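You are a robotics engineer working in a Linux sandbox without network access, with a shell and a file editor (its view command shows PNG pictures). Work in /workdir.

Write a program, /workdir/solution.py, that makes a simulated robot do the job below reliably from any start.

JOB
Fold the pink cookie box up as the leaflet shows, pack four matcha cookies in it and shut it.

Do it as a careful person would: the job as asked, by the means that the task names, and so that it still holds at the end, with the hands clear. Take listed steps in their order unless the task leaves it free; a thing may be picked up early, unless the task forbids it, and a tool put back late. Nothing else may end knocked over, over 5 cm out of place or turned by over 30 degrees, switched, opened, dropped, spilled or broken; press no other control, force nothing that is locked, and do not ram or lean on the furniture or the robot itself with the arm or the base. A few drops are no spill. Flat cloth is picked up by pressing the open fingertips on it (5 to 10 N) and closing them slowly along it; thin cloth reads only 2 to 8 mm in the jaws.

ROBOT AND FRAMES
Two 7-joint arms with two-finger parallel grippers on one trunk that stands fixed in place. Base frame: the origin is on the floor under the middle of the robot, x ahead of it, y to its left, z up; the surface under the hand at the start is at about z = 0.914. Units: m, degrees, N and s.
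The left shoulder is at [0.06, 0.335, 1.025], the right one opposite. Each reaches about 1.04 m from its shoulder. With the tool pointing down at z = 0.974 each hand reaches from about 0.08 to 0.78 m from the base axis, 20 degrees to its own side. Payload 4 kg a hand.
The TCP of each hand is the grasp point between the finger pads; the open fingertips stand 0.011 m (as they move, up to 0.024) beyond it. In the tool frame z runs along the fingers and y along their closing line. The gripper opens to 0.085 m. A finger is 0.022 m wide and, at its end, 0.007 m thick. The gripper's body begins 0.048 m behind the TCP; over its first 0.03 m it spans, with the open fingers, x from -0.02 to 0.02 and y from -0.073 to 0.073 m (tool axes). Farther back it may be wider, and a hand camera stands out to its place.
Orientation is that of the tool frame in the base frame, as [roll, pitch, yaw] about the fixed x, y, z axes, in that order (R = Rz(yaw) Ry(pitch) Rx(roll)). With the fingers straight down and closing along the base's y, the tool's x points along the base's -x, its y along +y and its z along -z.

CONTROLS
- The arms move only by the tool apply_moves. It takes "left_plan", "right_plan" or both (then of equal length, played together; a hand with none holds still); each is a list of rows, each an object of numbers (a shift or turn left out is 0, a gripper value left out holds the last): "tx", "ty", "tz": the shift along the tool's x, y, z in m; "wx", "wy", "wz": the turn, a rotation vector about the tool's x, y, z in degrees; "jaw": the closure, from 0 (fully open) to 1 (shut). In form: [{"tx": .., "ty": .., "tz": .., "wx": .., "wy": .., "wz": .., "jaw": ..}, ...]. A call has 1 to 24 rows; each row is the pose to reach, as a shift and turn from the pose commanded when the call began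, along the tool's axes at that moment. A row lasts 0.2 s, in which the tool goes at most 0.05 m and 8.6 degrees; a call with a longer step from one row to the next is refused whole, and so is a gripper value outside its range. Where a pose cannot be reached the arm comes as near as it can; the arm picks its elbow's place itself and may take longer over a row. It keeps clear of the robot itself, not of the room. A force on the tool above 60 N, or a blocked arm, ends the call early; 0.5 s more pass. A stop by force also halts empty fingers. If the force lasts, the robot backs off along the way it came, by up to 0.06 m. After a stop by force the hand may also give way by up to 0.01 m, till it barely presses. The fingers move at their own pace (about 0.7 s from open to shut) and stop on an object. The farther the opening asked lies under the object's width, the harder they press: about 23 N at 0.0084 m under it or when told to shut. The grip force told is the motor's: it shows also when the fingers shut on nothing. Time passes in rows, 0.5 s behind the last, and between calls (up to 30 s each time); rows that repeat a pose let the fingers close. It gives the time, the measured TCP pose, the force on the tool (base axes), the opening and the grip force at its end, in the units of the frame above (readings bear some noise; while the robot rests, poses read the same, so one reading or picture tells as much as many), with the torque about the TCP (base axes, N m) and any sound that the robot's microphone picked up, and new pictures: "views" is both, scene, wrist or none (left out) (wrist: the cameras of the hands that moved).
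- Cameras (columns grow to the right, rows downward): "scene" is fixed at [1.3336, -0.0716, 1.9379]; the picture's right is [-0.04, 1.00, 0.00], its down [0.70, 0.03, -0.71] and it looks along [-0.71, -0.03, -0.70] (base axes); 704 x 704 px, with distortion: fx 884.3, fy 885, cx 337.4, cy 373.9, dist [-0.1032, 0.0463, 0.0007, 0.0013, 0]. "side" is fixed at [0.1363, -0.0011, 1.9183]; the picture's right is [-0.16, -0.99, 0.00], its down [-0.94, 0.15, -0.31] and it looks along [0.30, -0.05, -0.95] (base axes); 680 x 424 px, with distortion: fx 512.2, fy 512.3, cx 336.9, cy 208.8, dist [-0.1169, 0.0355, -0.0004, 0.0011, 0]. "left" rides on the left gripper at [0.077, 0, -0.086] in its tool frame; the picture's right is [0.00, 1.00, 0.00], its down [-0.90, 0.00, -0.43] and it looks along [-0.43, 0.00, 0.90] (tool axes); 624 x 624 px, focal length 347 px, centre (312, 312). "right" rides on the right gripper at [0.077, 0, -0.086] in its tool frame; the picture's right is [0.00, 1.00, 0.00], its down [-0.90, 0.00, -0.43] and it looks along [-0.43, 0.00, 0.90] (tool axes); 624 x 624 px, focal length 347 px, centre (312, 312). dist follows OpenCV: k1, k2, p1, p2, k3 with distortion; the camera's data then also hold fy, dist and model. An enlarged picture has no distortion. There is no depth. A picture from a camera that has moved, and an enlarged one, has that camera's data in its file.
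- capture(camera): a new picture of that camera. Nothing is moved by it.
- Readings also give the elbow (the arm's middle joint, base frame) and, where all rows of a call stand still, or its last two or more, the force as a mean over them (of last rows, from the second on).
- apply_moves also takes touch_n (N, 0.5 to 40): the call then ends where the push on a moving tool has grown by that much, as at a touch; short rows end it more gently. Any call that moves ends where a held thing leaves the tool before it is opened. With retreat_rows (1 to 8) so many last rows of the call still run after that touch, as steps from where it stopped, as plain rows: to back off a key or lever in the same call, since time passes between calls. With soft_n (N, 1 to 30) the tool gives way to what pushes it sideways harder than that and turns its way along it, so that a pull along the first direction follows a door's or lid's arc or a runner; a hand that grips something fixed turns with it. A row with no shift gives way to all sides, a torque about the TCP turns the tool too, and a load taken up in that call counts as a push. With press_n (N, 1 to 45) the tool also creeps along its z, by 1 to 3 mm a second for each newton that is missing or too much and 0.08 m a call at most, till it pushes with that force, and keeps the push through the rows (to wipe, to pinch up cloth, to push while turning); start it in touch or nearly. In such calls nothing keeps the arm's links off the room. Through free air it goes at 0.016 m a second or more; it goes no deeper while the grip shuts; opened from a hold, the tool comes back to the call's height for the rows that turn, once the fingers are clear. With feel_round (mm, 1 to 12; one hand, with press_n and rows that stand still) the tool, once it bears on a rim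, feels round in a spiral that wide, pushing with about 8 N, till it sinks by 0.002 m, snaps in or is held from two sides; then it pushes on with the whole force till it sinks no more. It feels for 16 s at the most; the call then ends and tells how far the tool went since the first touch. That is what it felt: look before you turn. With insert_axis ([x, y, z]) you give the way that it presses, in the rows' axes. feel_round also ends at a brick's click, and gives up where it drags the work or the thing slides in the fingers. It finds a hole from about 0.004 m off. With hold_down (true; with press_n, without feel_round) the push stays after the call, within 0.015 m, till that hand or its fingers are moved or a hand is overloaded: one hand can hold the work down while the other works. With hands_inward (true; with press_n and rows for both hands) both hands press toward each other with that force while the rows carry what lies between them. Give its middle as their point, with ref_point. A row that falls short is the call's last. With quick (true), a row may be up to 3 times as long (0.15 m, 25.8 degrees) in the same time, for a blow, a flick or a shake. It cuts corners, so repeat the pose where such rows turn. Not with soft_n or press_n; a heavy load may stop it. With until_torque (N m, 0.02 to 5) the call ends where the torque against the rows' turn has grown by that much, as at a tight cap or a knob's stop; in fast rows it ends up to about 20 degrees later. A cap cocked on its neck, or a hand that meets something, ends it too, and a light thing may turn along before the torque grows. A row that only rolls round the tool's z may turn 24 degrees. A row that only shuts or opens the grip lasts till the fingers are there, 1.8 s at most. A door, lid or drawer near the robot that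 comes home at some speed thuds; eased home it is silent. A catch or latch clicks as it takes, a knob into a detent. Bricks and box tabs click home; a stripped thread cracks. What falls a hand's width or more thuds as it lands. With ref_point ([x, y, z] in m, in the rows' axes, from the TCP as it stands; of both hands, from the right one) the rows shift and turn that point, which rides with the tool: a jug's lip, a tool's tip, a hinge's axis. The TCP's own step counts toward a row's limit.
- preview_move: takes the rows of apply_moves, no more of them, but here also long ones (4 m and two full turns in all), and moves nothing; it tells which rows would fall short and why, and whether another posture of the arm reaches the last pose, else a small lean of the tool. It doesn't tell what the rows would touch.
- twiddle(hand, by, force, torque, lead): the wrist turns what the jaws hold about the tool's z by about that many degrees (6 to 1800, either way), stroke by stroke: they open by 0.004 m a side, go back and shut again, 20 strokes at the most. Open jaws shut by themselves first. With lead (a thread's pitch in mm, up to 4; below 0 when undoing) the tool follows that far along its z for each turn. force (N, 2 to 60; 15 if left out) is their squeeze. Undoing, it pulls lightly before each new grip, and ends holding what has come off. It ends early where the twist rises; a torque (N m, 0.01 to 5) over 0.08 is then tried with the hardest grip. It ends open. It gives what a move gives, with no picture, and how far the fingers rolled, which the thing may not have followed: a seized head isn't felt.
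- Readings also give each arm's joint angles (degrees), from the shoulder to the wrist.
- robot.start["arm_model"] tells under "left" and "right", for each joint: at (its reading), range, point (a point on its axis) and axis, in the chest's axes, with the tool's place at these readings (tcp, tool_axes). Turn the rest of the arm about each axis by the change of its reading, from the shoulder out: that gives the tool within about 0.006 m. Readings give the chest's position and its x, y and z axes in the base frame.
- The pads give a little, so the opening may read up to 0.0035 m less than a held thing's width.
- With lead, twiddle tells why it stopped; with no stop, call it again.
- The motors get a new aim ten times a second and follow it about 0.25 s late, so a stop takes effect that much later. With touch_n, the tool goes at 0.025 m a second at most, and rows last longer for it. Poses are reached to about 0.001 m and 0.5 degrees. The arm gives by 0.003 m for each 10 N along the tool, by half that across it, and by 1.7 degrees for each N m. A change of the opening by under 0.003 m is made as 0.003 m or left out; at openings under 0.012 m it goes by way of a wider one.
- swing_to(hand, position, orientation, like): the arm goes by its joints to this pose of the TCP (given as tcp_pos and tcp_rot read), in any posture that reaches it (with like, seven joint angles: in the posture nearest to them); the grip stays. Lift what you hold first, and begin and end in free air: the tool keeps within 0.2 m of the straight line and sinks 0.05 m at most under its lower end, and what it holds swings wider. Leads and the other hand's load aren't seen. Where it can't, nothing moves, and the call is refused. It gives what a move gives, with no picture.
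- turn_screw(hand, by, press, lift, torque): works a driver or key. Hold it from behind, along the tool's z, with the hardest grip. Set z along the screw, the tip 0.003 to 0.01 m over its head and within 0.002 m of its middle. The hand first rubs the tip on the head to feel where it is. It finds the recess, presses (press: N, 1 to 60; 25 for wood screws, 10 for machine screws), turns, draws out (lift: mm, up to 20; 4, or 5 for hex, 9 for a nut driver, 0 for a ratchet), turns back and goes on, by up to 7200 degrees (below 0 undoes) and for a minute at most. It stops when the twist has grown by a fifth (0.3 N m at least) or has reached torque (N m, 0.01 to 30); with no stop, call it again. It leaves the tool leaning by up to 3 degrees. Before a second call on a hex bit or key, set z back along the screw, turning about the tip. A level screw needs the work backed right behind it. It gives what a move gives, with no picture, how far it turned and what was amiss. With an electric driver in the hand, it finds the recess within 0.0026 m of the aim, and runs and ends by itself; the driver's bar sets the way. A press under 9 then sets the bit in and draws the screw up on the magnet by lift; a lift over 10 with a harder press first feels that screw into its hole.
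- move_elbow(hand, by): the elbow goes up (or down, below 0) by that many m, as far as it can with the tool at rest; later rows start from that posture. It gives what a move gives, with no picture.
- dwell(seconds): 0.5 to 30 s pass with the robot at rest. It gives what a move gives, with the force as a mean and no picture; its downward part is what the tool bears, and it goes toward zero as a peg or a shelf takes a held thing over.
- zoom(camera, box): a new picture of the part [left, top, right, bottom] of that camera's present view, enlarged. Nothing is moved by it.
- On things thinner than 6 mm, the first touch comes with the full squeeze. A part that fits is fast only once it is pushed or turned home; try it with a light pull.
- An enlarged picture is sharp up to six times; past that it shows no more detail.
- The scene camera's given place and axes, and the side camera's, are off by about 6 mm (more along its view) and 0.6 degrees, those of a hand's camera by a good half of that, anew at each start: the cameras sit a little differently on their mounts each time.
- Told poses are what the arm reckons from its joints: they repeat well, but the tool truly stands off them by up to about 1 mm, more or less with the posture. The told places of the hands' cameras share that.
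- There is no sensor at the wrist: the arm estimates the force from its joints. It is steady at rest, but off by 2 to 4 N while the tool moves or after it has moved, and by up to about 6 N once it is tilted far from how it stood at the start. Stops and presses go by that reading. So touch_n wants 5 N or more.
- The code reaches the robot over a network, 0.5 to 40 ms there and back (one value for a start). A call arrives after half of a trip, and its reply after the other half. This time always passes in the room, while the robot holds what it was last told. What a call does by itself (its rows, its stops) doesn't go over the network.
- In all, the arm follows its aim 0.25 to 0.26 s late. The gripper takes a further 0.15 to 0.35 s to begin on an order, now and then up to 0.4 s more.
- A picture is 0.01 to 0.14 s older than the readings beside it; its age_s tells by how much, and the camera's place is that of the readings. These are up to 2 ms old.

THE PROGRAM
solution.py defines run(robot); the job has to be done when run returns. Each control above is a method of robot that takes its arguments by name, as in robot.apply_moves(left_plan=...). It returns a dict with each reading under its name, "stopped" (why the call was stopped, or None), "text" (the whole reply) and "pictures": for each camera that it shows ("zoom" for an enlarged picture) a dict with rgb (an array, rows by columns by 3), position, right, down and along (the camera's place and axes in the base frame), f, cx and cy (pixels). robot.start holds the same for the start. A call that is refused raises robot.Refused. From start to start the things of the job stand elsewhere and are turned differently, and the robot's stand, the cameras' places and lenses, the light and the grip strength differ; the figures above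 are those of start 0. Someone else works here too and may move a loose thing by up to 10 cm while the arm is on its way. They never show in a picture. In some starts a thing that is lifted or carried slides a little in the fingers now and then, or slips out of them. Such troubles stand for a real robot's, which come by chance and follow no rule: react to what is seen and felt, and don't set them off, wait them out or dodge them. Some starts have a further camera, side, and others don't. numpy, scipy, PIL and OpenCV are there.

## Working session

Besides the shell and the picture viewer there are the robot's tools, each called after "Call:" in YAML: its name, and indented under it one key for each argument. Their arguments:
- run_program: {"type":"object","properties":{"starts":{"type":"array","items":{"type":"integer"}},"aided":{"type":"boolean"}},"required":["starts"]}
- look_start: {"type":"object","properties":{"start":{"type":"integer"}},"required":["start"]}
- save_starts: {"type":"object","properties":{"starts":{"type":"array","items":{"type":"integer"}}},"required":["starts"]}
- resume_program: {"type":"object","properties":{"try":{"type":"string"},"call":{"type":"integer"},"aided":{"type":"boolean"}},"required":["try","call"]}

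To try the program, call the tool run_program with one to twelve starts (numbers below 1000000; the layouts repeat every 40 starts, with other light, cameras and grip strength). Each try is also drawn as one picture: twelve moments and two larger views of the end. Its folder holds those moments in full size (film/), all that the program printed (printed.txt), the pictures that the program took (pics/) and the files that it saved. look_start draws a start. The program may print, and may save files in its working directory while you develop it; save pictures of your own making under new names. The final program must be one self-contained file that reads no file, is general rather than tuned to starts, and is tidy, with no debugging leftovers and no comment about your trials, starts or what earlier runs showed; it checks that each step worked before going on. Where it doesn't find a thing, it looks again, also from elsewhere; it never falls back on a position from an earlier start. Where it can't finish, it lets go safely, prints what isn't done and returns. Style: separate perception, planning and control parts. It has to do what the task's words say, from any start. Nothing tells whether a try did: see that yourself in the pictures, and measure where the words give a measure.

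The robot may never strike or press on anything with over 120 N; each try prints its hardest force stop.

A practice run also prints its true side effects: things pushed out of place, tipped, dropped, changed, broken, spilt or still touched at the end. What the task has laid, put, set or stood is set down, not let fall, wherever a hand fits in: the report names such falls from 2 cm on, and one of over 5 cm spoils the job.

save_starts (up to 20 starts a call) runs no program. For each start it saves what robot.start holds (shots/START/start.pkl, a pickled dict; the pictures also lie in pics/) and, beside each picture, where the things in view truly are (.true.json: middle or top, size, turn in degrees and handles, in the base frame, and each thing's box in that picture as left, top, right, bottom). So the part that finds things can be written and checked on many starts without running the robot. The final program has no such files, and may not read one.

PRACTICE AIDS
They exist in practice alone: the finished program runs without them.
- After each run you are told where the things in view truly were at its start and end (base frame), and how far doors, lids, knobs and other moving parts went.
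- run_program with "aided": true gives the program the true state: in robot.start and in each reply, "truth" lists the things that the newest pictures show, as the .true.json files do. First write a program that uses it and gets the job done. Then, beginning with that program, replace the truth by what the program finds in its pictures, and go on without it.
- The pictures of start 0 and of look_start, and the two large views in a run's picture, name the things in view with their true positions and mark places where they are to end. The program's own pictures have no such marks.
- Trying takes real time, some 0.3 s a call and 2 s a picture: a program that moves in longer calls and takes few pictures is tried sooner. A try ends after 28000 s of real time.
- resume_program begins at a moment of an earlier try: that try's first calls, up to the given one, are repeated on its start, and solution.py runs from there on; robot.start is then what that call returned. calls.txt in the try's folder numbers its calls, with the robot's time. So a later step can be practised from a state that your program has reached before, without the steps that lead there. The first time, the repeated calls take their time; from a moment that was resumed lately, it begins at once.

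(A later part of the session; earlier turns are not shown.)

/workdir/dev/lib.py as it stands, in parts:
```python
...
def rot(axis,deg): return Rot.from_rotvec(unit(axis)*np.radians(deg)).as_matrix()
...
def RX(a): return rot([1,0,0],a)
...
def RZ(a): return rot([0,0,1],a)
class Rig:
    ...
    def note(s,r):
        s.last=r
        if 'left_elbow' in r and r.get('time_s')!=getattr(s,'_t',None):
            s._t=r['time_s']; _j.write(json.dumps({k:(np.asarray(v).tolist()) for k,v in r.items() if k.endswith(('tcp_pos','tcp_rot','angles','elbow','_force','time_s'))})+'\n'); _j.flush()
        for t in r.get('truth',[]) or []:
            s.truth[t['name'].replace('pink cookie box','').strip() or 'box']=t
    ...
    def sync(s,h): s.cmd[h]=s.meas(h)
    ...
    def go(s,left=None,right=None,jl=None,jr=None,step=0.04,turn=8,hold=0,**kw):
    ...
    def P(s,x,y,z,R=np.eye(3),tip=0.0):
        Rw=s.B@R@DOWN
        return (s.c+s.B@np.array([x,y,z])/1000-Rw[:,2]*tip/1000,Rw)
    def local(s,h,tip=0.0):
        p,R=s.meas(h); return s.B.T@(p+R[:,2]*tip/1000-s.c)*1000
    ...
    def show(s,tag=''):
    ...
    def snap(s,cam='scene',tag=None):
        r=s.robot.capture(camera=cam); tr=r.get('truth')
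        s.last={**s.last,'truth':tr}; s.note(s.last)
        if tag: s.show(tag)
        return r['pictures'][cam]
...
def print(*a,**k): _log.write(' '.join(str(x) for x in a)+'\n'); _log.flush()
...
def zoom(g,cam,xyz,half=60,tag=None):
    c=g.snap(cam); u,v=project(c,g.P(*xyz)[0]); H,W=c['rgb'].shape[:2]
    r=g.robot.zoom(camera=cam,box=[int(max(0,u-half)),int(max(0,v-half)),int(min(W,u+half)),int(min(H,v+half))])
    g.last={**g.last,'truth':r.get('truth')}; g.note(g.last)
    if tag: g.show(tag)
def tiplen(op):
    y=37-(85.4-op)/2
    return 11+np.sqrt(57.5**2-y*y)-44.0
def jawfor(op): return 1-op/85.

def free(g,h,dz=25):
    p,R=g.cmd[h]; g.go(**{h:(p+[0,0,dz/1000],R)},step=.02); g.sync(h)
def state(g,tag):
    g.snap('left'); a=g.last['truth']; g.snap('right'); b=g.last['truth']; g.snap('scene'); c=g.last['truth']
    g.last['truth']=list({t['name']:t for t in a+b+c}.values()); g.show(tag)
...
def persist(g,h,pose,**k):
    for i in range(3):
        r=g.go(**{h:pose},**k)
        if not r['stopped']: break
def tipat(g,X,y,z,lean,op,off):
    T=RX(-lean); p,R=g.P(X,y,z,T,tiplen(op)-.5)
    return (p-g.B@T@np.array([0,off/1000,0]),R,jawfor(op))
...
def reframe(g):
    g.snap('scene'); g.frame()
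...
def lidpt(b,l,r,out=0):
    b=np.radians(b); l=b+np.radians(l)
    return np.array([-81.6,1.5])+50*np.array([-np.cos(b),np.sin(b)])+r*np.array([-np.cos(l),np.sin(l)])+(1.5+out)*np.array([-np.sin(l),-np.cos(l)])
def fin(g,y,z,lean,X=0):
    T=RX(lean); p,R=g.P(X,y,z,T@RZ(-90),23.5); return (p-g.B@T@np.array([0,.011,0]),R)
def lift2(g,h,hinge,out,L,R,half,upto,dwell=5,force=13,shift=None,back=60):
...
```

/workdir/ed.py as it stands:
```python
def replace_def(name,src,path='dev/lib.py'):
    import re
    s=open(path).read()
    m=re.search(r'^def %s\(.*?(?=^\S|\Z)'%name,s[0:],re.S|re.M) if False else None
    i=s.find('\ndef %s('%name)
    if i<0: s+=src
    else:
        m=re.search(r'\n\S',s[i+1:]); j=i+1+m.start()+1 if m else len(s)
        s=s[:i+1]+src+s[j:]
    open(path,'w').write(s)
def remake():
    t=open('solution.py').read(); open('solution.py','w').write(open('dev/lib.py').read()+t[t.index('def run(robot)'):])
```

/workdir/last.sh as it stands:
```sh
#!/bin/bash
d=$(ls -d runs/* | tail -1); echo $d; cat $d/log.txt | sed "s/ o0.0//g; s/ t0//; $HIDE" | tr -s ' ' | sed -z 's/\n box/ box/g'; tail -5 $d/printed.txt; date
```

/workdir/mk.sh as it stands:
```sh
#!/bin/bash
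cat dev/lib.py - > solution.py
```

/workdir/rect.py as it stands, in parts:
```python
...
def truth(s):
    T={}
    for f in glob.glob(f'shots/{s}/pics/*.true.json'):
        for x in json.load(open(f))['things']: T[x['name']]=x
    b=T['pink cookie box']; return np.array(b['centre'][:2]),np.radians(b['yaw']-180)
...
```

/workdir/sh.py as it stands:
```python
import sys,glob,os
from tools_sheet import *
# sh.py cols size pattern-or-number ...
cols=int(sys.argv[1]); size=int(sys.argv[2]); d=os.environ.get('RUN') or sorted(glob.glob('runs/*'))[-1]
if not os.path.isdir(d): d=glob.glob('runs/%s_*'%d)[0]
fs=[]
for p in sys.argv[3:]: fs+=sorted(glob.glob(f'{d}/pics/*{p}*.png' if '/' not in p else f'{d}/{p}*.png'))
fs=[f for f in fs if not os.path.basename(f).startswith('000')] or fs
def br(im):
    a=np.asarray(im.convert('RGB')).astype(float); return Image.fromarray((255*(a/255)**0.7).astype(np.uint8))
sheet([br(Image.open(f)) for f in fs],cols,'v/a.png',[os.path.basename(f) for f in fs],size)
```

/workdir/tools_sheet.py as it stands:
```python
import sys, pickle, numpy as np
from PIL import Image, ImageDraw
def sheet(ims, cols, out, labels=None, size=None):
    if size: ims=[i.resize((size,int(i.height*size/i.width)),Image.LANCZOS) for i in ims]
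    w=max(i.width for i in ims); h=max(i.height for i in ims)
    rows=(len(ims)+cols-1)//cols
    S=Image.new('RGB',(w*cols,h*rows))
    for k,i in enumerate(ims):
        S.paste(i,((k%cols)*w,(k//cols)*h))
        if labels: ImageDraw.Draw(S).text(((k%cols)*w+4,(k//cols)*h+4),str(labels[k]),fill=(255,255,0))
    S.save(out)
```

View /workdir/runs/030_start8/film.png

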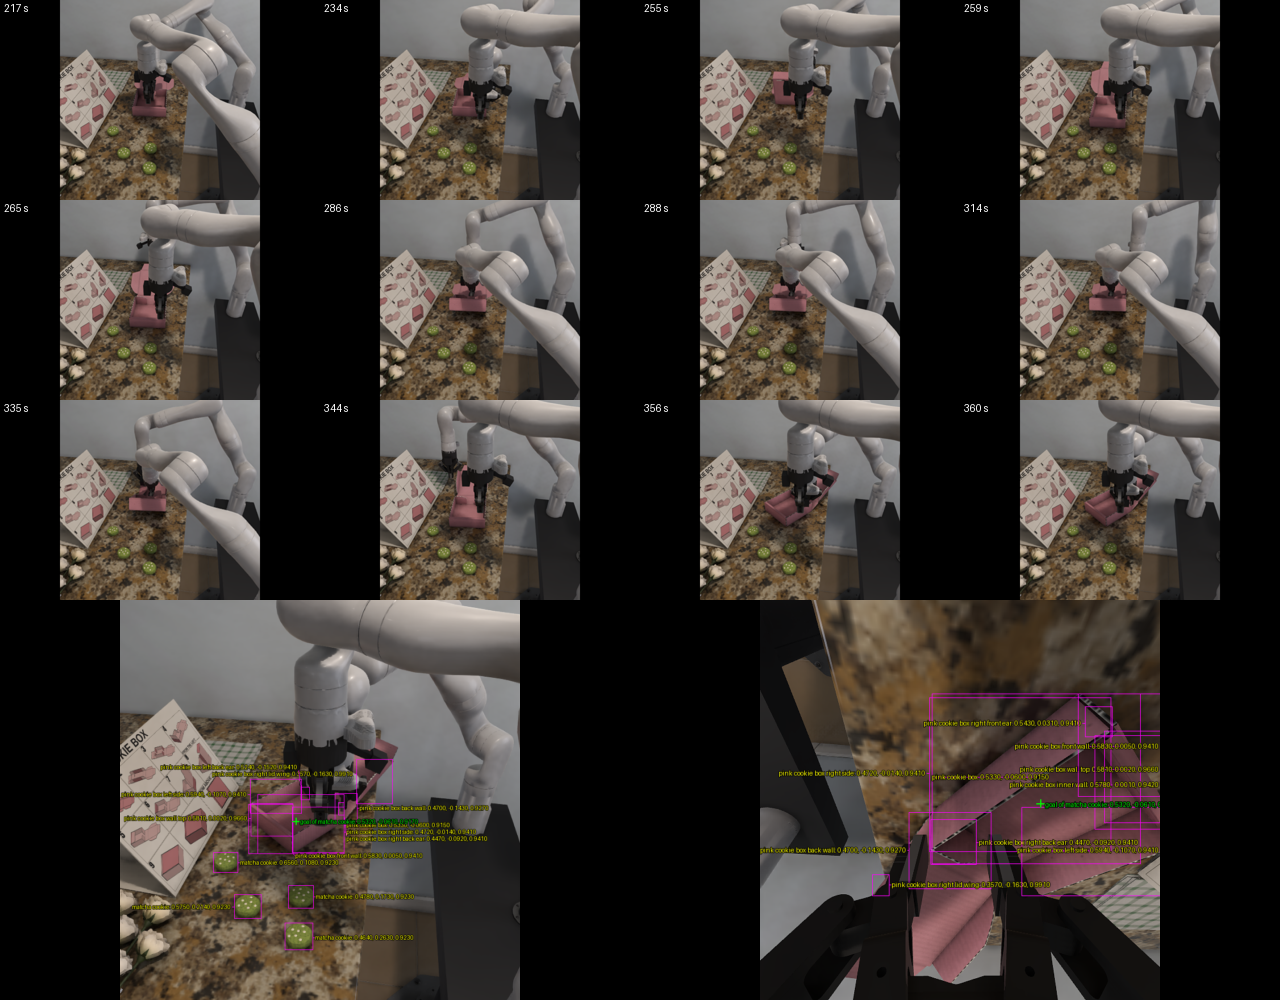

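```bash
cd /workdir; grep -n "271.1\|265.3" runs/030_start8/calls.txt; python3 - <<'EOF'
from ed import *
replace_def('lift2','''def lift2(g,h,hinge,out,L,R,half,upto,dwell=5,force=13,shift=None,back=60,trace=False):
    hinge=np.array(hinge,float); out=np.array(out,float)
    def pt(d,z,sh=0): q=hinge+out*(d+half)+sh; return g.P(q[0],q[1],z,R,24)
    def at(a,pre,ov):
        sh=0 if shift is None else np.array(shift)*np.clip((a-50)/50,0,1)
        a=np.radians(a)
        if a<np.pi/2: return pt(L*np.cos(a)-pre+1.5*np.sin(a),L*np.sin(a)-ov,sh)
        r=L-ov
        return pt(r*np.cos(a)+1.5*np.sin(a)-pre,1.5+r*np.sin(a)-1.5*np.cos(a),sh)
    def reach(): return (g.local(h,24)[:2]-hinge)@out-half
    for k in range(3):
        g.go(**{h:[pt(L+7,60),pt(L+7,5)]}); g.sync(h); g.go(**{h:[pt(L+7,-1),pt(L-2,-1)]},step=.003); g.show('touch')
        p,Rw=g.cmd[h]; ax=[float(v) for v in Rw.T@g.B@[-out[0],-out[1],0]]
        top=.56*L; n=8; rows=[(p,Rw)]*6+[(p+[0,0,top/1000*k/n],Rw) for k in range(1,n+1)]
        g.go(**{h:rows},press_n=force,insert_axis=ax); g.snap(h,'edge %.1f'%reach()); d=reach()
        g.go(**{h:at(36,-22,.7)},step=.02); g.sync(h)
        if d>L*.6: break
    g.go(**{h:pt(L+5,1)},step=.01)
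    g.go(**{h:[at(a,np.interp(a,[15,30,60],[3,6,2]),11) for a in np.linspace(14,upto,18)]},step=.008)
    if dwell: g.note(g.robot.dwell(seconds=dwell))
    g.snap(h,'top')
    if trace:
        for a in np.linspace(upto,min(60,upto*.4),6)[1:]: g.go(**{h:at(a,0,8)},step=.01); g.snap(h,'ret%d'%a)
        g.go(**{h:pt(L,back)},step=.01)
    else: g.go(**{h:[at(a,0,8) for a in np.linspace(upto,min(60,upto*.4),6)]+[pt(L,back)]},step=.01)
''')
EOF
./mk.sh <<'EOF'
def run(robot):
    g=Rig(robot); reframe(g); g.shown=('right',); I=np.eye(3); h='right'
    t=np.radians(g.truth['box']['tilt']); g.c=g.c+g.B@[0,(81.6-81.6*np.cos(t))/1000,0]
    R2=RZ(-180); R3=RZ(-270)
    lift2(g,h,(0,-284.5),(0,-1),38.5,R2,7,116,dwell=5); state(g,'flap')
    g.go(right=g.P(-125,-240,70,R3,24)); lift2(g,h,(-71.7,-240),(-1,0),42,R3,7,168,trace=True); state(g,'near')
    g.go(right=[g.P(-110,-270,70,R3,24),g.P(110,-270,70,R2,24)]); lift2(g,h,(71.7,-240),(1,0),42,R2,11,168,trace=True); state(g,'far')
EOF
```

```text
164:164 265.3 s move_elbow
165:165 265.3 s capture
166:166 265.3 s capture
167:167 265.3 s capture
169:169 271.1 s apply_moves
170:170 271.1 s capture
```

Call:
resume_program:
  try: "030_start8"
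  call: 170
  aided: true

```text
start 8: the program ran to its end; ended at 347 s after 62 calls; force stops 0; side effects: cookie box lid is still touched; picture: runs/031_start8/film.png
truly, at the start (base frame, m): pink cookie box middle [0.527, -0.097, 0.915], turned -173.0 degrees; matcha cookie middle [0.478, 0.173, 0.923], turned 11.0 degrees; pink cookie box inside top [0.527, -0.099, 0.917], turned -173.0 degrees; matcha cookie middle [0.656, 0.108, 0.923], turned 101.0 degrees; matcha cookie middle [0.575, 0.214, 0.923], turned 64.0 degrees; matcha cookie middle [0.464, 0.263, 0.923], turned -75.0 degrees; pink cookie box right side middle [0.426, -0.109, 0.915], turned to -0.0 degrees (shut 90.0, open 0.0); pink cookie box right back ear middle [0.438, -0.215, 0.915], turned to 0.0 degrees (shut 90.0, open 0.0); pink cookie box right front ear middle [0.414, -0.002, 0.915], turned to -0.0 degrees (shut 90.0, open 0.0); pink cookie box back wall middle [0.539, -0.203, 0.915], turned to -0.0 degrees (shut 90.0, open 0.0); pink cookie box front wall middle [0.515, 0.009, 0.915], turned to -0.0 degrees (shut 90.0, open 0.0); pink cookie box wall top middle [0.512, 0.037, 0.915], turned to -0.0 degrees (shut 90.0, open 0.0); pink cookie box left side middle [0.628, -0.086, 0.915], turned to -0.0 degrees (shut 90.0, open 0.0); pink cookie box inner wall middle [0.508, 0.065, 0.915], turned to 0.0 degrees (shut 90.0, open 0.0); pink cookie box left back ear middle [0.64, -0.191, 0.915], turned to 0.0 degrees (shut 90.0, open 0.0); pink cookie box right lid wing middle [0.461, -0.318, 0.915], turned to 0.0 degrees (shut 90.0, open 0.0)
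truly, at the end (base frame, m): pink cookie box middle [0.525, -0.039, 0.954], turned -173.0 degrees; matcha cookie middle [0.478, 0.173, 0.923], turned 11.0 degrees; pink cookie box inside top [0.526, -0.041, 0.955], turned -173.0 degrees; matcha cookie middle [0.656, 0.108, 0.923], turned 101.0 degrees; matcha cookie middle [0.575, 0.214, 0.923], turned 64.0 degrees; matcha cookie middle [0.464, 0.263, 0.923], turned -75.0 degrees; pink cookie box lid middle [0.548, -0.236, 0.915], turned to 0.1 degrees (shut 90.0, open 0.0); pink cookie box back wall middle [0.537, -0.135, 0.915], turned to 28.3 degrees (shut 90.0, open 0.0); pink cookie box right lid wing middle [0.479, -0.247, 0.935], turned to 94.4 degrees (shut 90.0, open 0.0); pink cookie box left lid wing middle [0.617, -0.231, 0.934], turned to 98.0 degrees (shut 90.0, open 0.0); pink cookie box right back ear middle [0.486, -0.124, 0.939], turned to 90.8 degrees (shut 90.0, open 0.0); pink cookie box left back ear middle [0.583, -0.114, 0.939], turned to 89.4 degrees (shut 90.0, open 0.0); pink cookie box lid flap middle [0.558, -0.324, 0.932], turned to 52.2 degrees (shut 90.0, open 0.0); pink cookie box right side middle [0.451, -0.06, 0.976], turned to 89.9 degrees (shut 90.0, open 0.0); pink cookie box left side middle [0.603, -0.042, 0.976], turned to 88.8 degrees (shut 90.0, open 0.0); tea towel middle [0.88, -0.298, 0.917], its own corners [[0.713, -0.184, 0.915], [0.715, -0.189, 0.917], [0.722, -0.188, 0.918], [0.726, -0.188, 0.92]], 26% lying open
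truly, parts that move: pink cookie box right side turns from 90 (shut) to 0 (open) degrees: -0 at the start, -0 to 90 on the way, 89.9 at the end; pink cookie box right back ear turns from 90 (shut) to 0 (open) degrees: 0 at the start, 0 to 92 on the way, 90.8 at the end; pink cookie box right front ear turns from 90 (shut) to 0 (open) degrees: -0 at the start, -0 to 89.6 on the way, 89.6 at the end; pink cookie box back wall turns from 90 (shut) to 0 (open) degrees: -0 at the start, -0.7 to 79.1 on the way, 28.3 at the end; pink cookie box front wall turns from 90 (shut) to 0 (open) degrees: -0 at the start, -0 to 89.5 on the way, 89.5 at the end; pink cookie box wall top turns from 90 (shut) to 0 (open) degrees: -0 at the start, -0 to 81.5 on the way, 81.5 at the end; pink cookie box left side turns from 90 (shut) to 0 (open) degrees: -0 at the start, -0 to 88.8 on the way, 88.8 at the end; pink cookie box inner wall turns from 90 (shut) to 0 (open) degrees: 0 at the start, 0 to 97.7 on the way, 97.7 at the end
```

```bash
cd /workdir; HIDE='s/ \(lbe\|lfe\|rbe\|rfe\|ls\|rs\|fw\|wt\|iw\)=[0-9]*//g' ./last.sh
```

```text
runs/031_start8
touch t=274.0 R [ 0.4 -331.9 -0.4] F[ 0.5 -5.5 1.4] box[ 0 -10 40] y-174 t28 bw=28 rlw=0
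edge 33.8 t=277.3 R [ 0.1 -325.3 20.8] F[ 1.6 -8.9 1.4] box[ 0 -10 40] y-174 t28 bw=28 lf=30 rlw=0
top t=289.3 R [ 1.4 -276.5 33.8] F[-0.4 2.4 12.7] box[ 0 -10 40] y-174 t28 bw=28 lf=114 rlw=0
flap t=292.1 R [ 0. -330.5 59.4] F[ 0.8 0.1 -0.5] box[ 0 -10 40] y-174 t28 bw=28 lf=52 rlw=0
touch t=298.4 R [-120.4 -240.4 -0.4] F[-4.3 -0.2 4.3] box[ 0 -10 40] y-174 t28 bw=28 lf=52 rlw=0
edge 27.4 t=301.7 R [-106.1 -240.9 22.6] F[ 1.9 -0.2 1.6] box[ 1 -11 40] y-174 t28 bw=28 lf=52 rlw=6
top t=313.6 R [ -44.9 -240.3 11.2] F[ 0.3 -1.2 3.4] box[ 1 -12 40] y-173 t28 bw=28 lf=52 rlw=161
ret146 t=314.5 R [ -51.1 -240.7 22. ] F[-1.1 0.2 1.1] box[ 1 -12 40] y-173 t28 bw=28 lf=52 rlw=138
ret124 t=315.4 R [ -60.3 -241. 30.9] F[ 0.7 -0.2 0.7] box[ 1 -12 40] y-173 t28 bw=28 lf=52 rlw=119
ret103 t=316.4 R [ -71.9 -240.4 34.9] F[-0. -0.1 0.8] box[ 1 -12 40] y-173 t28 bw=28 lf=52 rlw=102
ret81 t=317.3 R [ -85.8 -240.4 33.2] F[0.3 0.5 1.5] box[ 1 -12 40] y-173 t28 bw=28 lf=52 rlw=94
ret60 t=318.2 R [-100.3 -240.5 27.7] F[-0.2 -0.6 0.4] box[ 1 -12 40] y-173 t28 bw=28 lf=52 rlw=94
near t=319.7 R [-120.6 -240.2 59.9] F[ 0.2 -0.4 0.3] box[ 1 -12 40] y-173 t28 bw=28 lf=52 rlw=94
touch t=325.7 R [ 128.5 -240.4 0.7] F[12.4 -0.5 0.8] box[ 1 -12 40] y-173 t28 bw=28 lf=52 llw=1 rlw=94
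edge 40.5 t=329.0 R [ 123.2 -240.3 21.1] F[ 6.7 -1.2 -1.9] box[ 1 -12 40] y-173 t28 bw=28 lf=52 llw=30 rlw=94
top t=340.6 R [ 51.5 -240.6 10.1] F[ 2.1 -0.7 2.5] box[ 1 -12 40] y-173 t28 bw=28 lf=52 llw=167 rlw=94
ret146 t=341.6 R [ 56.5 -239.7 22.6] F[ 1.1 -1. 2.1] box[ 1 -12 40] y-173 t28 bw=28 lf=52 llw=146 rlw=94
ret124 t=342.5 R [ 65. -239.8 30.6] F[ 1.3 -0.7 0.2] box[ 1 -12 40] y-173 t28 bw=28 lf=52 llw=128 rlw=94
ret103 t=343.4 R [ 77.1 -239.7 34.4] F[ 1.2 -0.6 0.3] box[ 1 -12 40] y-173 t28 bw=28 lf=52 llw=108 rlw=94
ret81 t=344.4 R [ 91.1 -240.1 32.8] F[ 0.3 -1.2 0.6] box[ 1 -12 40] y-173 t28 bw=28 lf=52 llw=98 rlw=94
ret60 t=345.3 R [ 105.8 -240.7 27.8] F[ 0.8 -1. 0.5] box[ 1 -12 40] y-173 t28 bw=28 lf=52 llw=98 rlw=94
far t=346.6 R [ 125.1 -239.8 59. ] F[ 0.1 -0.8 0.8] box[ 1 -12 40] y-173 t28 bw=28 lf=52 llw=98 rlw=94
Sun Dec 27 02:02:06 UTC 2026
```

```bash
cd /workdir
cat >> dev/lib.py <<'EOF'
def cookies(g): return [g.B.T@(np.array(t['centre'])-g.c)*1000 for t in g.last['truth'] if t['name']=='matcha cookie']
def pack(g,c,sx,sy,d=28,lean=13,grip=47):
    psi=45 if sx*sy>0 else 135
    R=rot(np.cross([0,0,1],[-sx,-sy,0]),lean)@RZ(psi); T=tiplen(49); h='left'
    def at(x,y,z): p,Rw=g.P(x,y,z+9,R,T-1); return p,Rw
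    g.go(left=at(c[0],c[1],80),jl=jawfor(64)); g.sync(h); g.go(left=at(c[0],c[1],0),step=.02); g.go(jl=jawfor(grip),hold=5); g.show('grip %.1f'%g.last['left_grip_force'])
    g.go(left=[at(c[0],c[1],62),at(sx*d,sy*d,62)],step=.03); g.show('over')
    g.go(left=at(sx*d,sy*d,2.5),step=.012); g.show('down'); g.go(jl=jawfor(56),hold=4); g.show('open'); g.go(left=at(sx*d,sy*d,80),step=.02); g.snap(h,'up'); print(np.round(cookies(g)).tolist())
def frontstop(g,y,z=38,lean=30): return g.P(0,y+11*np.cos(np.radians(lean)),z+11*np.sin(np.radians(lean))-5,RX(-lean)@RZ(90),tiplen(70))
def backstop(g,y,z=38,lean=25): return g.P(0,y-11*np.cos(np.radians(lean)),z+11*np.sin(np.radians(lean))-5,RX(lean)@RZ(-90),tiplen(70))
def tuck(g,l,f,r=20,q=25,op=None,minlean=0):
    C=lidpt(90,l,153,-1.5); Q=lidpt(90,l,153-q); e=np.radians(90-l-f)
    Pp=C+r*np.array([np.cos(e),np.sin(e)])+1.5*np.array([-np.sin(e),np.cos(e)]); d=Pp-Q
    o=np.linalg.norm(d) if op is None else op; lean=max(minlean,np.degrees(np.arctan2(-d[1],d[0])))
    return tipat(g,0,Q[0],Q[1],lean,o,-o/2)
EOF
./mk.sh <<'EOF'
def run(robot):
    g=Rig(robot); reframe(g); g.shown=('left',); I=np.eye(3)
    t=np.radians(g.truth['box']['tilt']); g.c=g.c+g.B@[0,(81.6-81.6*np.cos(t))/1000,0]
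    g.go(right=[g.P(100,-300,150,RZ(-180),24),g.P(-20,-330,200,RZ(-90),24)])
    free(g,'left',12); p,R=g.cmd['left']; g.go(left=(p+g.B@[0,.012,.05],R),step=.006); g.go(left=[g.P(0,-110,120,RX(-27),24),g.P(0,100,150,RZ(45),24)]); reframe(g); state(g,'off')
    g.snap('scene'); cs=cookies(g); print(np.round(cs).tolist())
    g.snap('left'); cs+= [c for c in cookies(g) if min(np.linalg.norm(c-d) for d in cs)>10]
    cs.sort(key=lambda c:c[1])
    for c,(sx,sy) in zip(cs,((1,-1),(-1,-1),(1,1),(-1,1))): pack(g,c,sx,sy)
    reframe(g); state(g,'packed'); g.shown=('left','right')
    g.go(left=frontstop(g,100,90),jl=jawfor(70)); g.go(left=[frontstop(g,92),frontstop(g,83.6)],step=.01)
    def at(b,l,r,lean=10,out=0): return fin(g,*lidpt(b,l,r,out),lean)
    y,z=lidpt(26,0,153); g.go(right=[fin(g,y-55,160,10),fin(g,y-35,z-14,10),fin(g,y-3,z-14,10)],step=.02)
    def end(b,l): y,z=lidpt(b,l,153); return fin(g,y-2,z-14*min(1,(b+l)/90+.7),10)
    g.go(right=[end(b,3) for b in range(30,71,5)],step=.012); state(g,'b70')
    g.go(right=[at(b,5,139) for b in range(75,92,5)],step=.012); state(g,'b90')
    g.go(right=[at(90,l,135) for l in (10,20,30,40,50)],step=.012); state(g,'l50')
    g.go(right=[at(90,l,135) for l in (30,10)]+[backstop(g,-110,170)],step=.012); state(g,'rel')
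    g.go(right=backstop(g,-105,100),jr=jawfor(70)); g.go(right=[backstop(g,-92),backstop(g,-83.6)],step=.01)
    g.go(left=[frontstop(g,110,60),g.P(0,130,200,RZ(90),24),g.P(0,60,220,I,24)]); state(g,'ready')
    g.go(left=[tuck(g,l,62,op=70) for l in (15,20)]); g.sync('left')
    g.go(left=[tuck(g,l,62,op=70) for l in range(25,69,4)],step=.012); state(g,'l65')
    for l,f,r in ((68,50,20),(68,80,20),(69,106,20),(74,106,20),(79,104,20),(83,85,12)):
        persist(g,'left',tuck(g,l,f,r),step=.005,hold=2); state(g,'t%d %d'%(l,f))
    g.go(left=tuck(g,84,60,12,op=50),step=.005,hold=2); state(g,'open')
    p,R=g.cmd['left']; g.go(left=(p+[0,0,.03],R),step=.005); state(g,'free')
    g.go(left=g.P(0,50,110,I,24),jl=1,hold=3); g.go(left=g.P(0,50,52,I,24),step=.005); state(g,'pressed')
    g.go(left=g.P(0,50,49,I,24),step=.005); g.note(robot.dwell(seconds=10)); state(g,'pressed')
    g.go(left=g.P(0,50,110,I,24),step=.01); g.go(right=[backstop(g,-100),backstop(g,-130,150)]); state(g,'end'); g.note(robot.dwell(seconds=20)); state(g,'end'); zoom(g,'scene',(0,0,30),110)
EOF
tail -1 runs/031_start8/calls.txt
```

```text
232 346.6 s capture
```

Call:
resume_program:
  try: "031_start8"
  call: 232
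  aided: true

```text
start 8: the program ran to its end; ended at 494 s after 130 calls; force stops 0; side effects: none; picture: runs/032_start8/film.png
truly, at the start (base frame, m): pink cookie box middle [0.527, -0.097, 0.915], turned -173.0 degrees; matcha cookie middle [0.478, 0.173, 0.923], turned 11.0 degrees; pink cookie box inside top [0.527, -0.099, 0.917], turned -173.0 degrees; matcha cookie middle [0.656, 0.108, 0.923], turned 101.0 degrees; matcha cookie middle [0.575, 0.214, 0.923], turned 64.0 degrees; matcha cookie middle [0.464, 0.263, 0.923], turned -75.0 degrees; pink cookie box right side middle [0.426, -0.109, 0.915], turned to -0.0 degrees (shut 90.0, open 0.0); pink cookie box right back ear middle [0.438, -0.215, 0.915], turned to 0.0 degrees (shut 90.0, open 0.0); pink cookie box right front ear middle [0.414, -0.002, 0.915], turned to -0.0 degrees (shut 90.0, open 0.0); pink cookie box back wall middle [0.539, -0.203, 0.915], turned to -0.0 degrees (shut 90.0, open 0.0); pink cookie box front wall middle [0.515, 0.009, 0.915], turned to -0.0 degrees (shut 90.0, open 0.0); pink cookie box wall top middle [0.512, 0.037, 0.915], turned to -0.0 degrees (shut 90.0, open 0.0); pink cookie box left side middle [0.628, -0.086, 0.915], turned to -0.0 degrees (shut 90.0, open 0.0); pink cookie box inner wall middle [0.508, 0.065, 0.915], turned to 0.0 degrees (shut 90.0, open 0.0); pink cookie box left back ear middle [0.64, -0.191, 0.915], turned to 0.0 degrees (shut 90.0, open 0.0); pink cookie box right lid wing middle [0.461, -0.318, 0.915], turned to 0.0 degrees (shut 90.0, open 0.0)
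truly, at the end (base frame, m): pink cookie box middle [0.519, 0.024, 0.915], turned -173.0 degrees; matcha cookie middle [0.552, -0.005, 0.926], turned 101.0 degrees; pink cookie box inside top [0.519, 0.023, 0.917], turned -173.0 degrees; matcha cookie middle [0.495, -0.012, 0.926], turned 11.0 degrees; matcha cookie middle [0.546, 0.053, 0.926], turned 65.0 degrees; matcha cookie middle [0.488, 0.044, 0.926], turned -75.0 degrees; pink cookie box lid flap middle [0.54, -0.146, 1.115], turned to -5.2 degrees (shut 90.0, open 0.0); pink cookie box lid middle [0.536, -0.115, 1.023], turned to 28.6 degrees (shut 90.0, open 0.0); pink cookie box right lid wing middle [0.464, -0.107, 1.032], turned to 94.3 degrees (shut 90.0, open 0.0); pink cookie box wall top middle [0.509, 0.102, 0.966], turned to 82.1 degrees (shut 90.0, open 0.0); pink cookie box left lid wing middle [0.603, -0.09, 1.032], turned to 97.9 degrees (shut 90.0, open 0.0); pink cookie box inner wall middle [0.51, 0.098, 0.942], turned to 97.0 degrees (shut 90.0, open 0.0); pink cookie box right side middle [0.443, 0.015, 0.941], turned to 89.8 degrees (shut 90.0, open 0.0); pink cookie box left side middle [0.595, 0.034, 0.941], turned to 88.8 degrees (shut 90.0, open 0.0); pink cookie box front wall middle [0.509, 0.106, 0.941], turned to 89.5 degrees (shut 90.0, open 0.0); pink cookie box right back ear middle [0.48, -0.058, 0.941], turned to 91.8 degrees (shut 90.0, open 0.0)
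truly, parts that move: pink cookie box right side turns from 90 (shut) to 0 (open) degrees: -0 at the start, -0 to 90 on the way, 89.8 at the end; pink cookie box right back ear turns from 90 (shut) to 0 (open) degrees: 0 at the start, 0 to 107.7 on the way, 91.8 at the end; pink cookie box right front ear turns from 90 (shut) to 0 (open) degrees: -0 at the start, -0 to 90.8 on the way, 89.6 at the end; pink cookie box back wall turns from 90 (shut) to 0 (open) degrees: -0 at the start, -0 to 90.5 on the way, 56.7 at the end; pink cookie box front wall turns from 90 (shut) to 0 (open) degrees: -0 at the start, -0 to 90.5 on the way, 89.5 at the end; pink cookie box wall top turns from 90 (shut) to 0 (open) degrees: -0 at the start, -0 to 82.1 on the way, 82.1 at the end; pink cookie box left side turns from 90 (shut) to 0 (open) degrees: -0 at the start, -0 to 88.9 on the way, 88.8 at the end; pink cookie box inner wall turns from 90 (shut) to 0 (open) degrees: 0 at the start, 0 to 97.6 on the way, 97 at the end
```

```bash
cd /workdir; HIDE='s/ \(lbe\|lfe\|rbe\|rfe\|ls\|rs\|fw\|wt\|iw\)=[0-9]*//g' ./last.sh
```

```text
runs/032_start8
off t=356.6 L [ -1.1 96.5 138.6] F[ 1.3 -1.2 -0.2] box[0 0 1] y-173 lf=52 llw=98 rlw=94
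[[-20.0, 204.0, 9.0], [148.0, 118.0, 9.0], [81.0, 233.0, 9.0], [-23.0, 295.0, 9.0]]
grip 4.0 t=363.8 L [149. 117.8 4.9] F[-0.2 -1.4 -0.4] o49.6 box[0 0 1] y-173 lf=52 rlw=94
over t=366.4 L [ 28.5 -27.8 67.5] F[ 1. -0. -1.5] o49.6 box[0 0 1] y-173 bw=29 lf=52
down t=367.9 L [ 29.1 -28. 7.4] F[ 1.3 0.2 -1.1] o49.6 box[0 0 1] y-173 bw=29 lf=52
open t=369.8 L [ 29.1 -27.9 7.4] F[ 1.2 0.6 -1.7] o56.1 box[0 0 1] y-173 bw=29 lf=52
up t=371.1 L [ 28.7 -28.3 84.9] F[ 0.8 1.7 -1.5] o56.1 box[0 0 1] y-173 bw=29 lf=52
[[29.0, -28.0, 12.0], [-23.0, 295.0, 9.0], [81.0, 233.0, 9.0], [-20.0, 204.0, 9.0]]
grip 5.0 t=377.4 L [-21.7 203.8 5.4] F[ 1.8 -1. 0.9] o49.6 box[0 0 1] y-173 lf=52 llw=98 rlw=94
over t=380.2 L [-29.1 -28.3 66.8] F[ 1.5 -0.5 1.3] o49.6 box[0 0 1] y-173 bw=29 lf=52
down t=381.7 L [-29.3 -27.9 8.3] F[ 2. -1.6 0.4] o49.6 box[0 0 1] y-173 bw=29 lf=52
open t=383.6 L [-29.5 -28. 7.5] F[ 2.3 -0.6 -0.1] o56.1 box[0 0 1] y-173 bw=29 lf=52
up t=385.1 L [-29.6 -28. 85.3] F[ 2.2 -1.2 -0.4] o56.1 box[0 0 1] y-173 bw=29 lf=52
[[29.0, -28.0, 12.0], [-28.0, -27.0, 12.0], [81.0, 233.0, 9.0], [-23.0, 295.0, 9.0]]
grip 5.0 t=390.6 L [ 81.1 232.8 5.5] F[ 1.1 0.3 -1.6] o49.6 box[0 0 1] y-173 lf=52 llw=98 rlw=94
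over t=393.3 L [29.1 27.6 66.8] F[ 1.1 1. -1.6] o49.6 box[0 0 1] y-173 bw=29 lf=52
down t=394.9 L [29.4 28.2 7.9] F[ 0.4 0.9 -0.3] o49.6 box[0 0 1] y-173 bw=29 lf=52
open t=396.8 L [29.4 28.2 8. ] F[ 0.4 1.2 -1.5] o56.1 box[0 0 1] y-173 bw=29 lf=52
up t=398.1 L [28.5 27.3 85.2] F[ 0.9 0.6 -2.6] o56.1 box[0 0 1] y-173 bw=29 lf=52
[[29.0, -28.0, 12.0], [-28.0, -27.0, 12.0], [29.0, 28.0, 12.0], [-23.0, 295.0, 9.0]]
grip 5.0 t=404.6 L [-24.2 295.3 5.5] F[ 1.2 -0.6 -0.8] o49.6 box[0 0 1] y-173 lf=52 llw=98 rlw=94
over t=407.7 L [-30. 28.5 66.6] F[ 1.3 -0.8 -0.6] o49.6 box[0 0 1] y-173 bw=29 lf=52
down t=409.2 L [-29.9 28.2 8.4] F[1.5 0.6 1.2] o49.6 box[0 0 1] y-173 bw=29 lf=52
open t=411.1 L [-29.9 28.2 7.3] F[ 1.5 0.5 -0.5] o56.1 box[0 0 1] y-173 bw=29 lf=52
up t=412.4 L [-29.2 28.7 84.7] F[ 0.4 -0.8 -0.8] o56.1 box[0 0 1] y-173 bw=29 lf=52
[[29.0, -28.0, 12.0], [-28.0, -27.0, 12.0], [29.0, 28.0, 12.0], [-29.0, 27.0, 12.0]]
packed t=412.4 L [-29.2 28.7 84.7] F[ 0.4 -0.8 -0.8] o56.1 box[0 0 1] y-173 bw=29 lf=52
b70 t=423.9 L [-0.6 89.3 31.7] F[ 1.5 -0.3 -0.4] o70.0 R [ -0.6 -159.1 178.2] F[ 1.4 -0.4 0.2] box[0 0 1] y-173 lf=54 lid=4 llw=98 rlw=94
b90 t=426.3 L [-0.6 89.2 31.7] F[ 1.5 -0.5 -0.4] o70.0 R [ -0.5 -83.2 188.9] F[ 2.6 -0.4 -0.2] box[0 0 1] y-173 bw=87 lf=54 lid=7 llw=98 rlw=94
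l50 t=428.9 L [-0.7 89.2 31.7] F[ 1.4 -0.5 -0.4] o70.0 R [ -1.3 8.5 137.7] F[ 0.7 -0.9 0.1] box[0 0 1] y-173 bw=90 lf=54 lid=48 llw=97 rlw=94
rel t=432.1 L [-0.7 89.2 31.7] F[ 1.6 -0.6 -0.2] o70.0 R [ -0.8 -118.1 163. ] F[2.4 0.3 0.7] box[0 0 1] y-173 bw=62 lf=54 lid=26 llw=97 rlw=94
STOP stopped in row 3 (right hand): the held thing left the tool; the comma
ready t=436.1 L [ -1.2 117.8 90.8] F[ 1.4 -0.3 0.3] o70.0 R [ -0.3 -91.2 31.2] F[1.7 0.5 0. ] o68.7 box[ 1 25 1] y-172 bw=59 lid=41 llw=97 rlw=94
l65 t=442.0 L [-0.4 68.3 97.6] F[ 1.2 -0.3 -1.5] o70.0 R [ -0.3 -91.3 31.2] F[2.8 0.8 0. ] o68.7 box[ 2 51 1] y-173 bw=56 lid=33 llw=97 rlw=94
t68 50 t=443.6 L [ 0.1 57.5 97.8] F[ 1.8 -0.9 -0.4] o42.2 R [ -0.3 -91.3 31.3] F[2.9 0.7 0.1] o68.7 box[ 2 51 1] y-173 bw=56 lid=33 llw=97 rlw=94
t68 80 t=445.0 L [ 0.6 54. 95.4] F[ 1.1 -1.5 0.8] o36.7 R [ -0.3 -91.1 31.3] F[2.8 0.5 0.1] o68.7 box[ 2 51 1] y-173 bw=56 lid=33 llw=97 rlw=94
t69 106 t=446.4 L [ 0.5 51.1 92. ] F[ 1. -1. -0.3] o29.9 R [ -0.3 -91.2 31.3] F[3.3 0.6 0.1] o68.7 box[ 2 51 1] y-173 bw=56 lid=33 rlw=94
t74 106 t=447.9 L [ 0. 54.2 80.4] F[ 1.9 -0.7 -0.1] o29.9 R [ -0.3 -91.2 31.3] F[3.2 0.7 0.2] o68.7 box[ 2 51 1] y-173 bw=56 lid=33
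t79 104 t=449.5 L [ 0.5 56.4 68.7] F[ 1.8 -0.9 0.7] o29.9 R [ -0.3 -91.2 31.3] F[3.4 0.8 0. ] o68.7 box[ 2 51 1] y-173 bw=56 lid=33
t83 85 t=450.9 L [ 0.1 60. 62.7] F[ 1.7 -0.1 0.4] o29.9 R [ -0.3 -91.4 31.2] F[3.3 1. 0.1] o68.7 box[ 2 51 1] y-173 bw=56 lid=33
open t=452.3 L [ 0.5 69.8 57.3] F[ 2.4 0. -0.5] o50.0 R [ -0.3 -91.3 31.3] F[2.9 0.9 0. ] o68.7 box[ 2 51 1] y-173 bw=56 lid=33
free t=454.1 L [ 0.4 69.6 87.5] F[ 3.1 -0.4 0.8] o50.0 R [ -0.3 -91.2 31.3] F[3. 1. 0.1] o68.7 box[ 2 51 1] y-173 bw=56 lid=33 rlw=94
pressed t=458.5 L [ 0.7 50.3 51.6] F[ 1.8 -0.7 -0.7] R [ -0.2 -91.1 31.3] F[ 3.2 1.7 -0.2] o68.7 box[ 2 51 1] y-173 bw=56 lid=33
pressed t=469.8 L [ 0.7 50.3 49.1] F[ 1.7 -1.3 -0.4] R [ -0.2 -91.1 31.3] F[ 3.4 1.8 -0.2] o68.7 box[ 2 51 1] y-173 bw=56 lid=33
end t=473.3 L [ -0. 50.5 110. ] F[ 1.8 -0.9 -1.5] R [ -0.5 -138.4 142.8] F[ 2.9 0.8 -0.9] o68.7 box[ 2 51 1] y-173 lf=-5 lid=28 llw=97 rlw=94
end t=493.8 L [ 0.1 50.6 110. ] F[ 1.9 -1. -1.6] R [ -0.5 -138.2 142.6] F[ 3.1 1. -1. ] o68.7 box[ 2 51 1] y-173 lf=-5 lid=28 llw=97 rlw=94
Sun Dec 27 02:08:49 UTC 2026
```

```bash
cd /workdir; grep "412.4\|428.9" runs/032_start8/calls.txt | head
./mk.sh <<'EOF'
def run(robot):
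    g=Rig(robot); reframe(g); g.shown=('left',); I=np.eye(3)
    def at(b,l,r,lean=10,out=0): return fin(g,*lidpt(b,l,r,out),lean)
    g.go(left=frontstop(g,83.6,30,42),step=.01)
    g.go(right=[at(90,l,135) for l in (60,70,77)],step=.012); g.note(robot.dwell(seconds=12)); state(g,'l77')
    g.go(right=[at(90,l,135) for l in (60,50,40,30,20)],step=.008); state(g,'rel')
    g.go(right=backstop(g,-115,170))
    g.go(right=backstop(g,-105,100),jr=jawfor(70)); g.go(right=[backstop(g,-92),backstop(g,-83.6)],step=.01)
    g.go(left=[frontstop(g,110,60),g.P(0,130,200,RZ(90),24),g.P(0,60,220,I,24)]); state(g,'ready')
    g.go(left=[tuck(g,l,62,op=70) for l in (15,20)]); g.sync('left')
    g.go(left=[tuck(g,l,62,op=70) for l in range(25,69,4)],step=.012); state(g,'l65')
    for l,f,r in ((68,50,20),(68,80,20),(69,106,20),(74,106,20),(79,104,20),(83,85,12)):
        persist(g,'left',tuck(g,l,f,r),step=.005,hold=2); state(g,'t%d %d'%(l,f))
    g.go(left=tuck(g,84,60,12,op=50),step=.005,hold=2); state(g,'open')
    p,R=g.cmd['left']; g.go(left=(p+[0,0,.03],R),step=.005); state(g,'free')
    g.go(left=g.P(0,50,110,I,24),jl=1,hold=3); g.go(left=g.P(0,50,52,I,24),step=.005); state(g,'pressed')
    g.go(left=g.P(0,50,49,I,24),step=.005); g.note(robot.dwell(seconds=10)); state(g,'pressed')
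    g.go(left=g.P(0,50,110,I,24),step=.01); g.go(right=[backstop(g,-100),backstop(g,-130,150)]); state(g,'end'); g.note(robot.dwell(seconds=20)); state(g,'end'); zoom(g,'scene',(0,0,30),110)
EOF
```

```text
274 412.4 s apply_moves
275 412.4 s capture
276 412.4 s capture
277 412.4 s capture
291 428.9 s apply_moves
292 428.9 s capture
293 428.9 s capture
294 428.9 s capture
```

Call:
resume_program:
  try: "032_start8"
  call: 292
  aided: true

```text
start 8: the program ran to its end; ended at 516 s after 77 calls; force stops 0; side effects: none; picture: runs/033_start8/film.png
truly, at the start (base frame, m): pink cookie box middle [0.527, -0.097, 0.915], turned -173.0 degrees; matcha cookie middle [0.478, 0.173, 0.923], turned 11.0 degrees; pink cookie box inside top [0.527, -0.099, 0.917], turned -173.0 degrees; matcha cookie middle [0.656, 0.108, 0.923], turned 101.0 degrees; matcha cookie middle [0.575, 0.214, 0.923], turned 64.0 degrees; matcha cookie middle [0.464, 0.263, 0.923], turned -75.0 degrees; pink cookie box right side middle [0.426, -0.109, 0.915], turned to -0.0 degrees (shut 90.0, open 0.0); pink cookie box right back ear middle [0.438, -0.215, 0.915], turned to 0.0 degrees (shut 90.0, open 0.0); pink cookie box right front ear middle [0.414, -0.002, 0.915], turned to -0.0 degrees (shut 90.0, open 0.0); pink cookie box back wall middle [0.539, -0.203, 0.915], turned to -0.0 degrees (shut 90.0, open 0.0); pink cookie box front wall middle [0.515, 0.009, 0.915], turned to -0.0 degrees (shut 90.0, open 0.0); pink cookie box wall top middle [0.512, 0.037, 0.915], turned to -0.0 degrees (shut 90.0, open 0.0); pink cookie box left side middle [0.628, -0.086, 0.915], turned to -0.0 degrees (shut 90.0, open 0.0); pink cookie box inner wall middle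 [0.508, 0.065, 0.915], turned to 0.0 degrees (shut 90.0, open 0.0); pink cookie box left back ear middle [0.64, -0.191, 0.915], turned to 0.0 degrees (shut 90.0, open 0.0); pink cookie box right lid wing middle [0.461, -0.318, 0.915], turned to 0.0 degrees (shut 90.0, open 0.0)
truly, at the end (base frame, m): pink cookie box middle [0.524, -0.024, 0.915], turned -173.0 degrees; matcha cookie middle [0.556, -0.049, 0.926], turned 101.0 degrees; pink cookie box inside top [0.524, -0.026, 0.917], turned -173.0 degrees; matcha cookie middle [0.498, -0.055, 0.926], turned 11.0 degrees; matcha cookie middle [0.549, 0.008, 0.926], turned 64.0 degrees; matcha cookie middle [0.491, 0.0, 0.926], turned -75.0 degrees; pink cookie box wall top middle [0.515, 0.054, 0.966], turned to 81.9 degrees (shut 90.0, open 0.0); pink cookie box lid middle [0.525, -0.031, 0.963], turned to 94.2 degrees (shut 90.0, open 0.0); pink cookie box inner wall middle [0.515, 0.05, 0.942], turned to 97.2 degrees (shut 90.0, open 0.0); pink cookie box lid flap middle [0.516, 0.045, 0.94], turned to 85.6 degrees (shut 90.0, open 0.0); pink cookie box front wall middle [0.514, 0.057, 0.941], turned to 89.5 degrees (shut 90.0, open 0.0); pink cookie box right front ear middle [0.468, 0.048, 0.941], turned to 89.6 degrees (shut 90.0, open 0.0); pink cookie box right lid wing middle [0.454, -0.037, 0.944], turned to 94.0 degrees (shut 90.0, open 0.0); pink cookie box left lid wing middle [0.593, -0.021, 0.944], turned to 97.1 degrees (shut 90.0, open 0.0); pink cookie box right side middle [0.448, -0.033, 0.941], turned to 89.8 degrees (shut 90.0, open 0.0); pink cookie box left side middle [0.6, -0.015, 0.941], turned to 89.6 degrees (shut 90.0, open 0.0)
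truly, parts that move: pink cookie box right side turns from 90 (shut) to 0 (open) degrees: -0 at the start, -0 to 89.9 on the way, 89.8 at the end; pink cookie box right back ear turns from 90 (shut) to 0 (open) degrees: 0 at the start, 0 to 92.1 on the way, 89.4 at the end; pink cookie box right front ear turns from 90 (shut) to 0 (open) degrees: -0 at the start, -0 to 89.6 on the way, 89.6 at the end; pink cookie box back wall turns from 90 (shut) to 0 (open) degrees: -0 at the start, -0 to 90.5 on the way, 87.6 at the end; pink cookie box front wall turns from 90 (shut) to 0 (open) degrees: -0 at the start, -0 to 90.5 on the way, 89.5 at the end; pink cookie box wall top turns from 90 (shut) to 0 (open) degrees: -0 at the start, -0 to 81.9 on the way, 81.9 at the end; pink cookie box left side turns from 90 (shut) to 0 (open) degrees: -0 at the start, -0 to 89.6 on the way, 89.6 at the end; pink cookie box inner wall turns from 90 (shut) to 0 (open) degrees: 0 at the start, 0 to 97.5 on the way, 97.2 at the end
```

```bash
cd /workdir; HIDE='s/ \(lbe\|lfe\|rbe\|rfe\|ls\|rs\|fw\|wt\|iw\|llw\|rlw\)=[0-9]*//g' ./last.sh
```

```text
runs/033_start8
l77 t=444.2 L [-0.1 86.8 27. ] F[ 1.9 -0.8 -0.8] o70.0 box[ 0 -1 1] y-173 bw=90 lf=54 lid=76
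rel t=448.4 L [-0.1 86.8 27. ] F[ 1.9 -0.8 -0.9] o70.0 box[ 0 -1 1] y-173 bw=64 lf=54 lid=53
ready t=457.8 L [ -0.2 60. 219.8] F[ 1.6 -0.5 -1.2] o70.0 box[1 4 1] y-173 bw=83 lf=54 lid=48
l65 t=462.6 L [-0.5 67.9 98.8] F[ 2.5 -0.5 -0.2] o70.0 box[1 4 1] y-173 bw=84 lf=56 lid=69
t68 50 t=464.2 L [-0.2 58. 99.2] F[ 2.4 0. -0.3] o42.2 box[1 4 1] y-173 bw=85 lf=56 lid=72
STOP stopped in row 4 (right hand): the held thing left the tool; the comma
t68 80 t=466.7 L [-0.1 54.2 95.4] F[ 1.7 -0. 0.3] o37.1 box[1 3 1] y-173 bw=85 lf=72 lid=73
t69 106 t=468.1 L [ 0.1 51.6 92.6] F[2.2 1.6 0.6] o29.6 box[1 2 1] y-173 bw=85 lf=94 lid=74
t74 106 t=469.6 L [-0.1 54.1 80.7] F[1.9 0.8 1.6] o29.6 box[1 2 1] y-173 bw=86 lf=97 lid=78
t79 104 t=471.2 L [-0.3 57.1 69.3] F[1.6 1.8 1.2] o29.6 box[1 2 1] y-173 bw=86 lf=95 lid=82
t83 85 t=472.6 L [-0.3 59.3 63.2] F[ 2. -0.9 -0.2] o29.6 box[1 3 1] y-173 bw=86 lf=91 lid=85
open t=474.0 L [ 0.1 69.1 57.6] F[ 1.5 -1.3 -0.9] o50.3 box[1 3 1] y-173 bw=87 lf=90 lid=86
free t=475.8 L [-0.6 69.5 88.4] F[ 1.3 -1.2 -0.8] o50.3 box[1 3 1] y-173 bw=87 lf=90 lid=86
pressed t=480.2 L [-0.3 50.4 52.2] F[ 1.3 0.4 -0.1] box[1 3 1] y-173 bw=87 lf=86 lid=92
pressed t=491.5 L [-0.7 50. 48.9] F[ 1.5 -0.3 -0.8] box[1 3 1] y-173 bw=87 lf=85 lid=94
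end t=495.0 L [ -0.4 49.8 110.1] F[ 2.6 -0.8 -0.4] box[1 3 1] y-173 lf=85 lid=94
end t=515.5 L [ -0.4 49.8 110.1] F[ 2.6 -0.9 -0.5] box[1 3 1] y-173 lf=85 lid=94
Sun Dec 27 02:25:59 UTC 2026
```

```bash
cd /workdir
ls runs/033_start8/pics | grep png | tr '\n' ' ' | cut -c1-900; python3 sh.py 3 420 zoom 011_left 014_left 020_left 026_left 029_left
```

```text
336_left.png 337_scene.png 341_left.png 342_right.png 343_scene.png 345_left.png 346_right.png 347_scene.png 352_left.png 353_right.png 354_scene.png 357_left.png 358_right.png 359_scene.png 361_left.png 362_right.png 363_scene.png 366_left.png 367_right.png 368_scene.png 370_left.png 371_right.png 372_scene.png 374_left.png 375_right.png 376_scene.png 378_left.png 379_right.png 380_scene.png 382_left.png 383_right.png 384_scene.png 386_left.png 387_right.png 388_scene.png 390_left.png 391_right.png 392_scene.png 395_left.png 396_right.png 397_scene.png 400_left.png 401_right.png 402_scene.png 405_left.png 406_right.png 407_scene.png 409_left.png 410_right.png 411_scene.png 412_scene.png 413_zoom.png 
```

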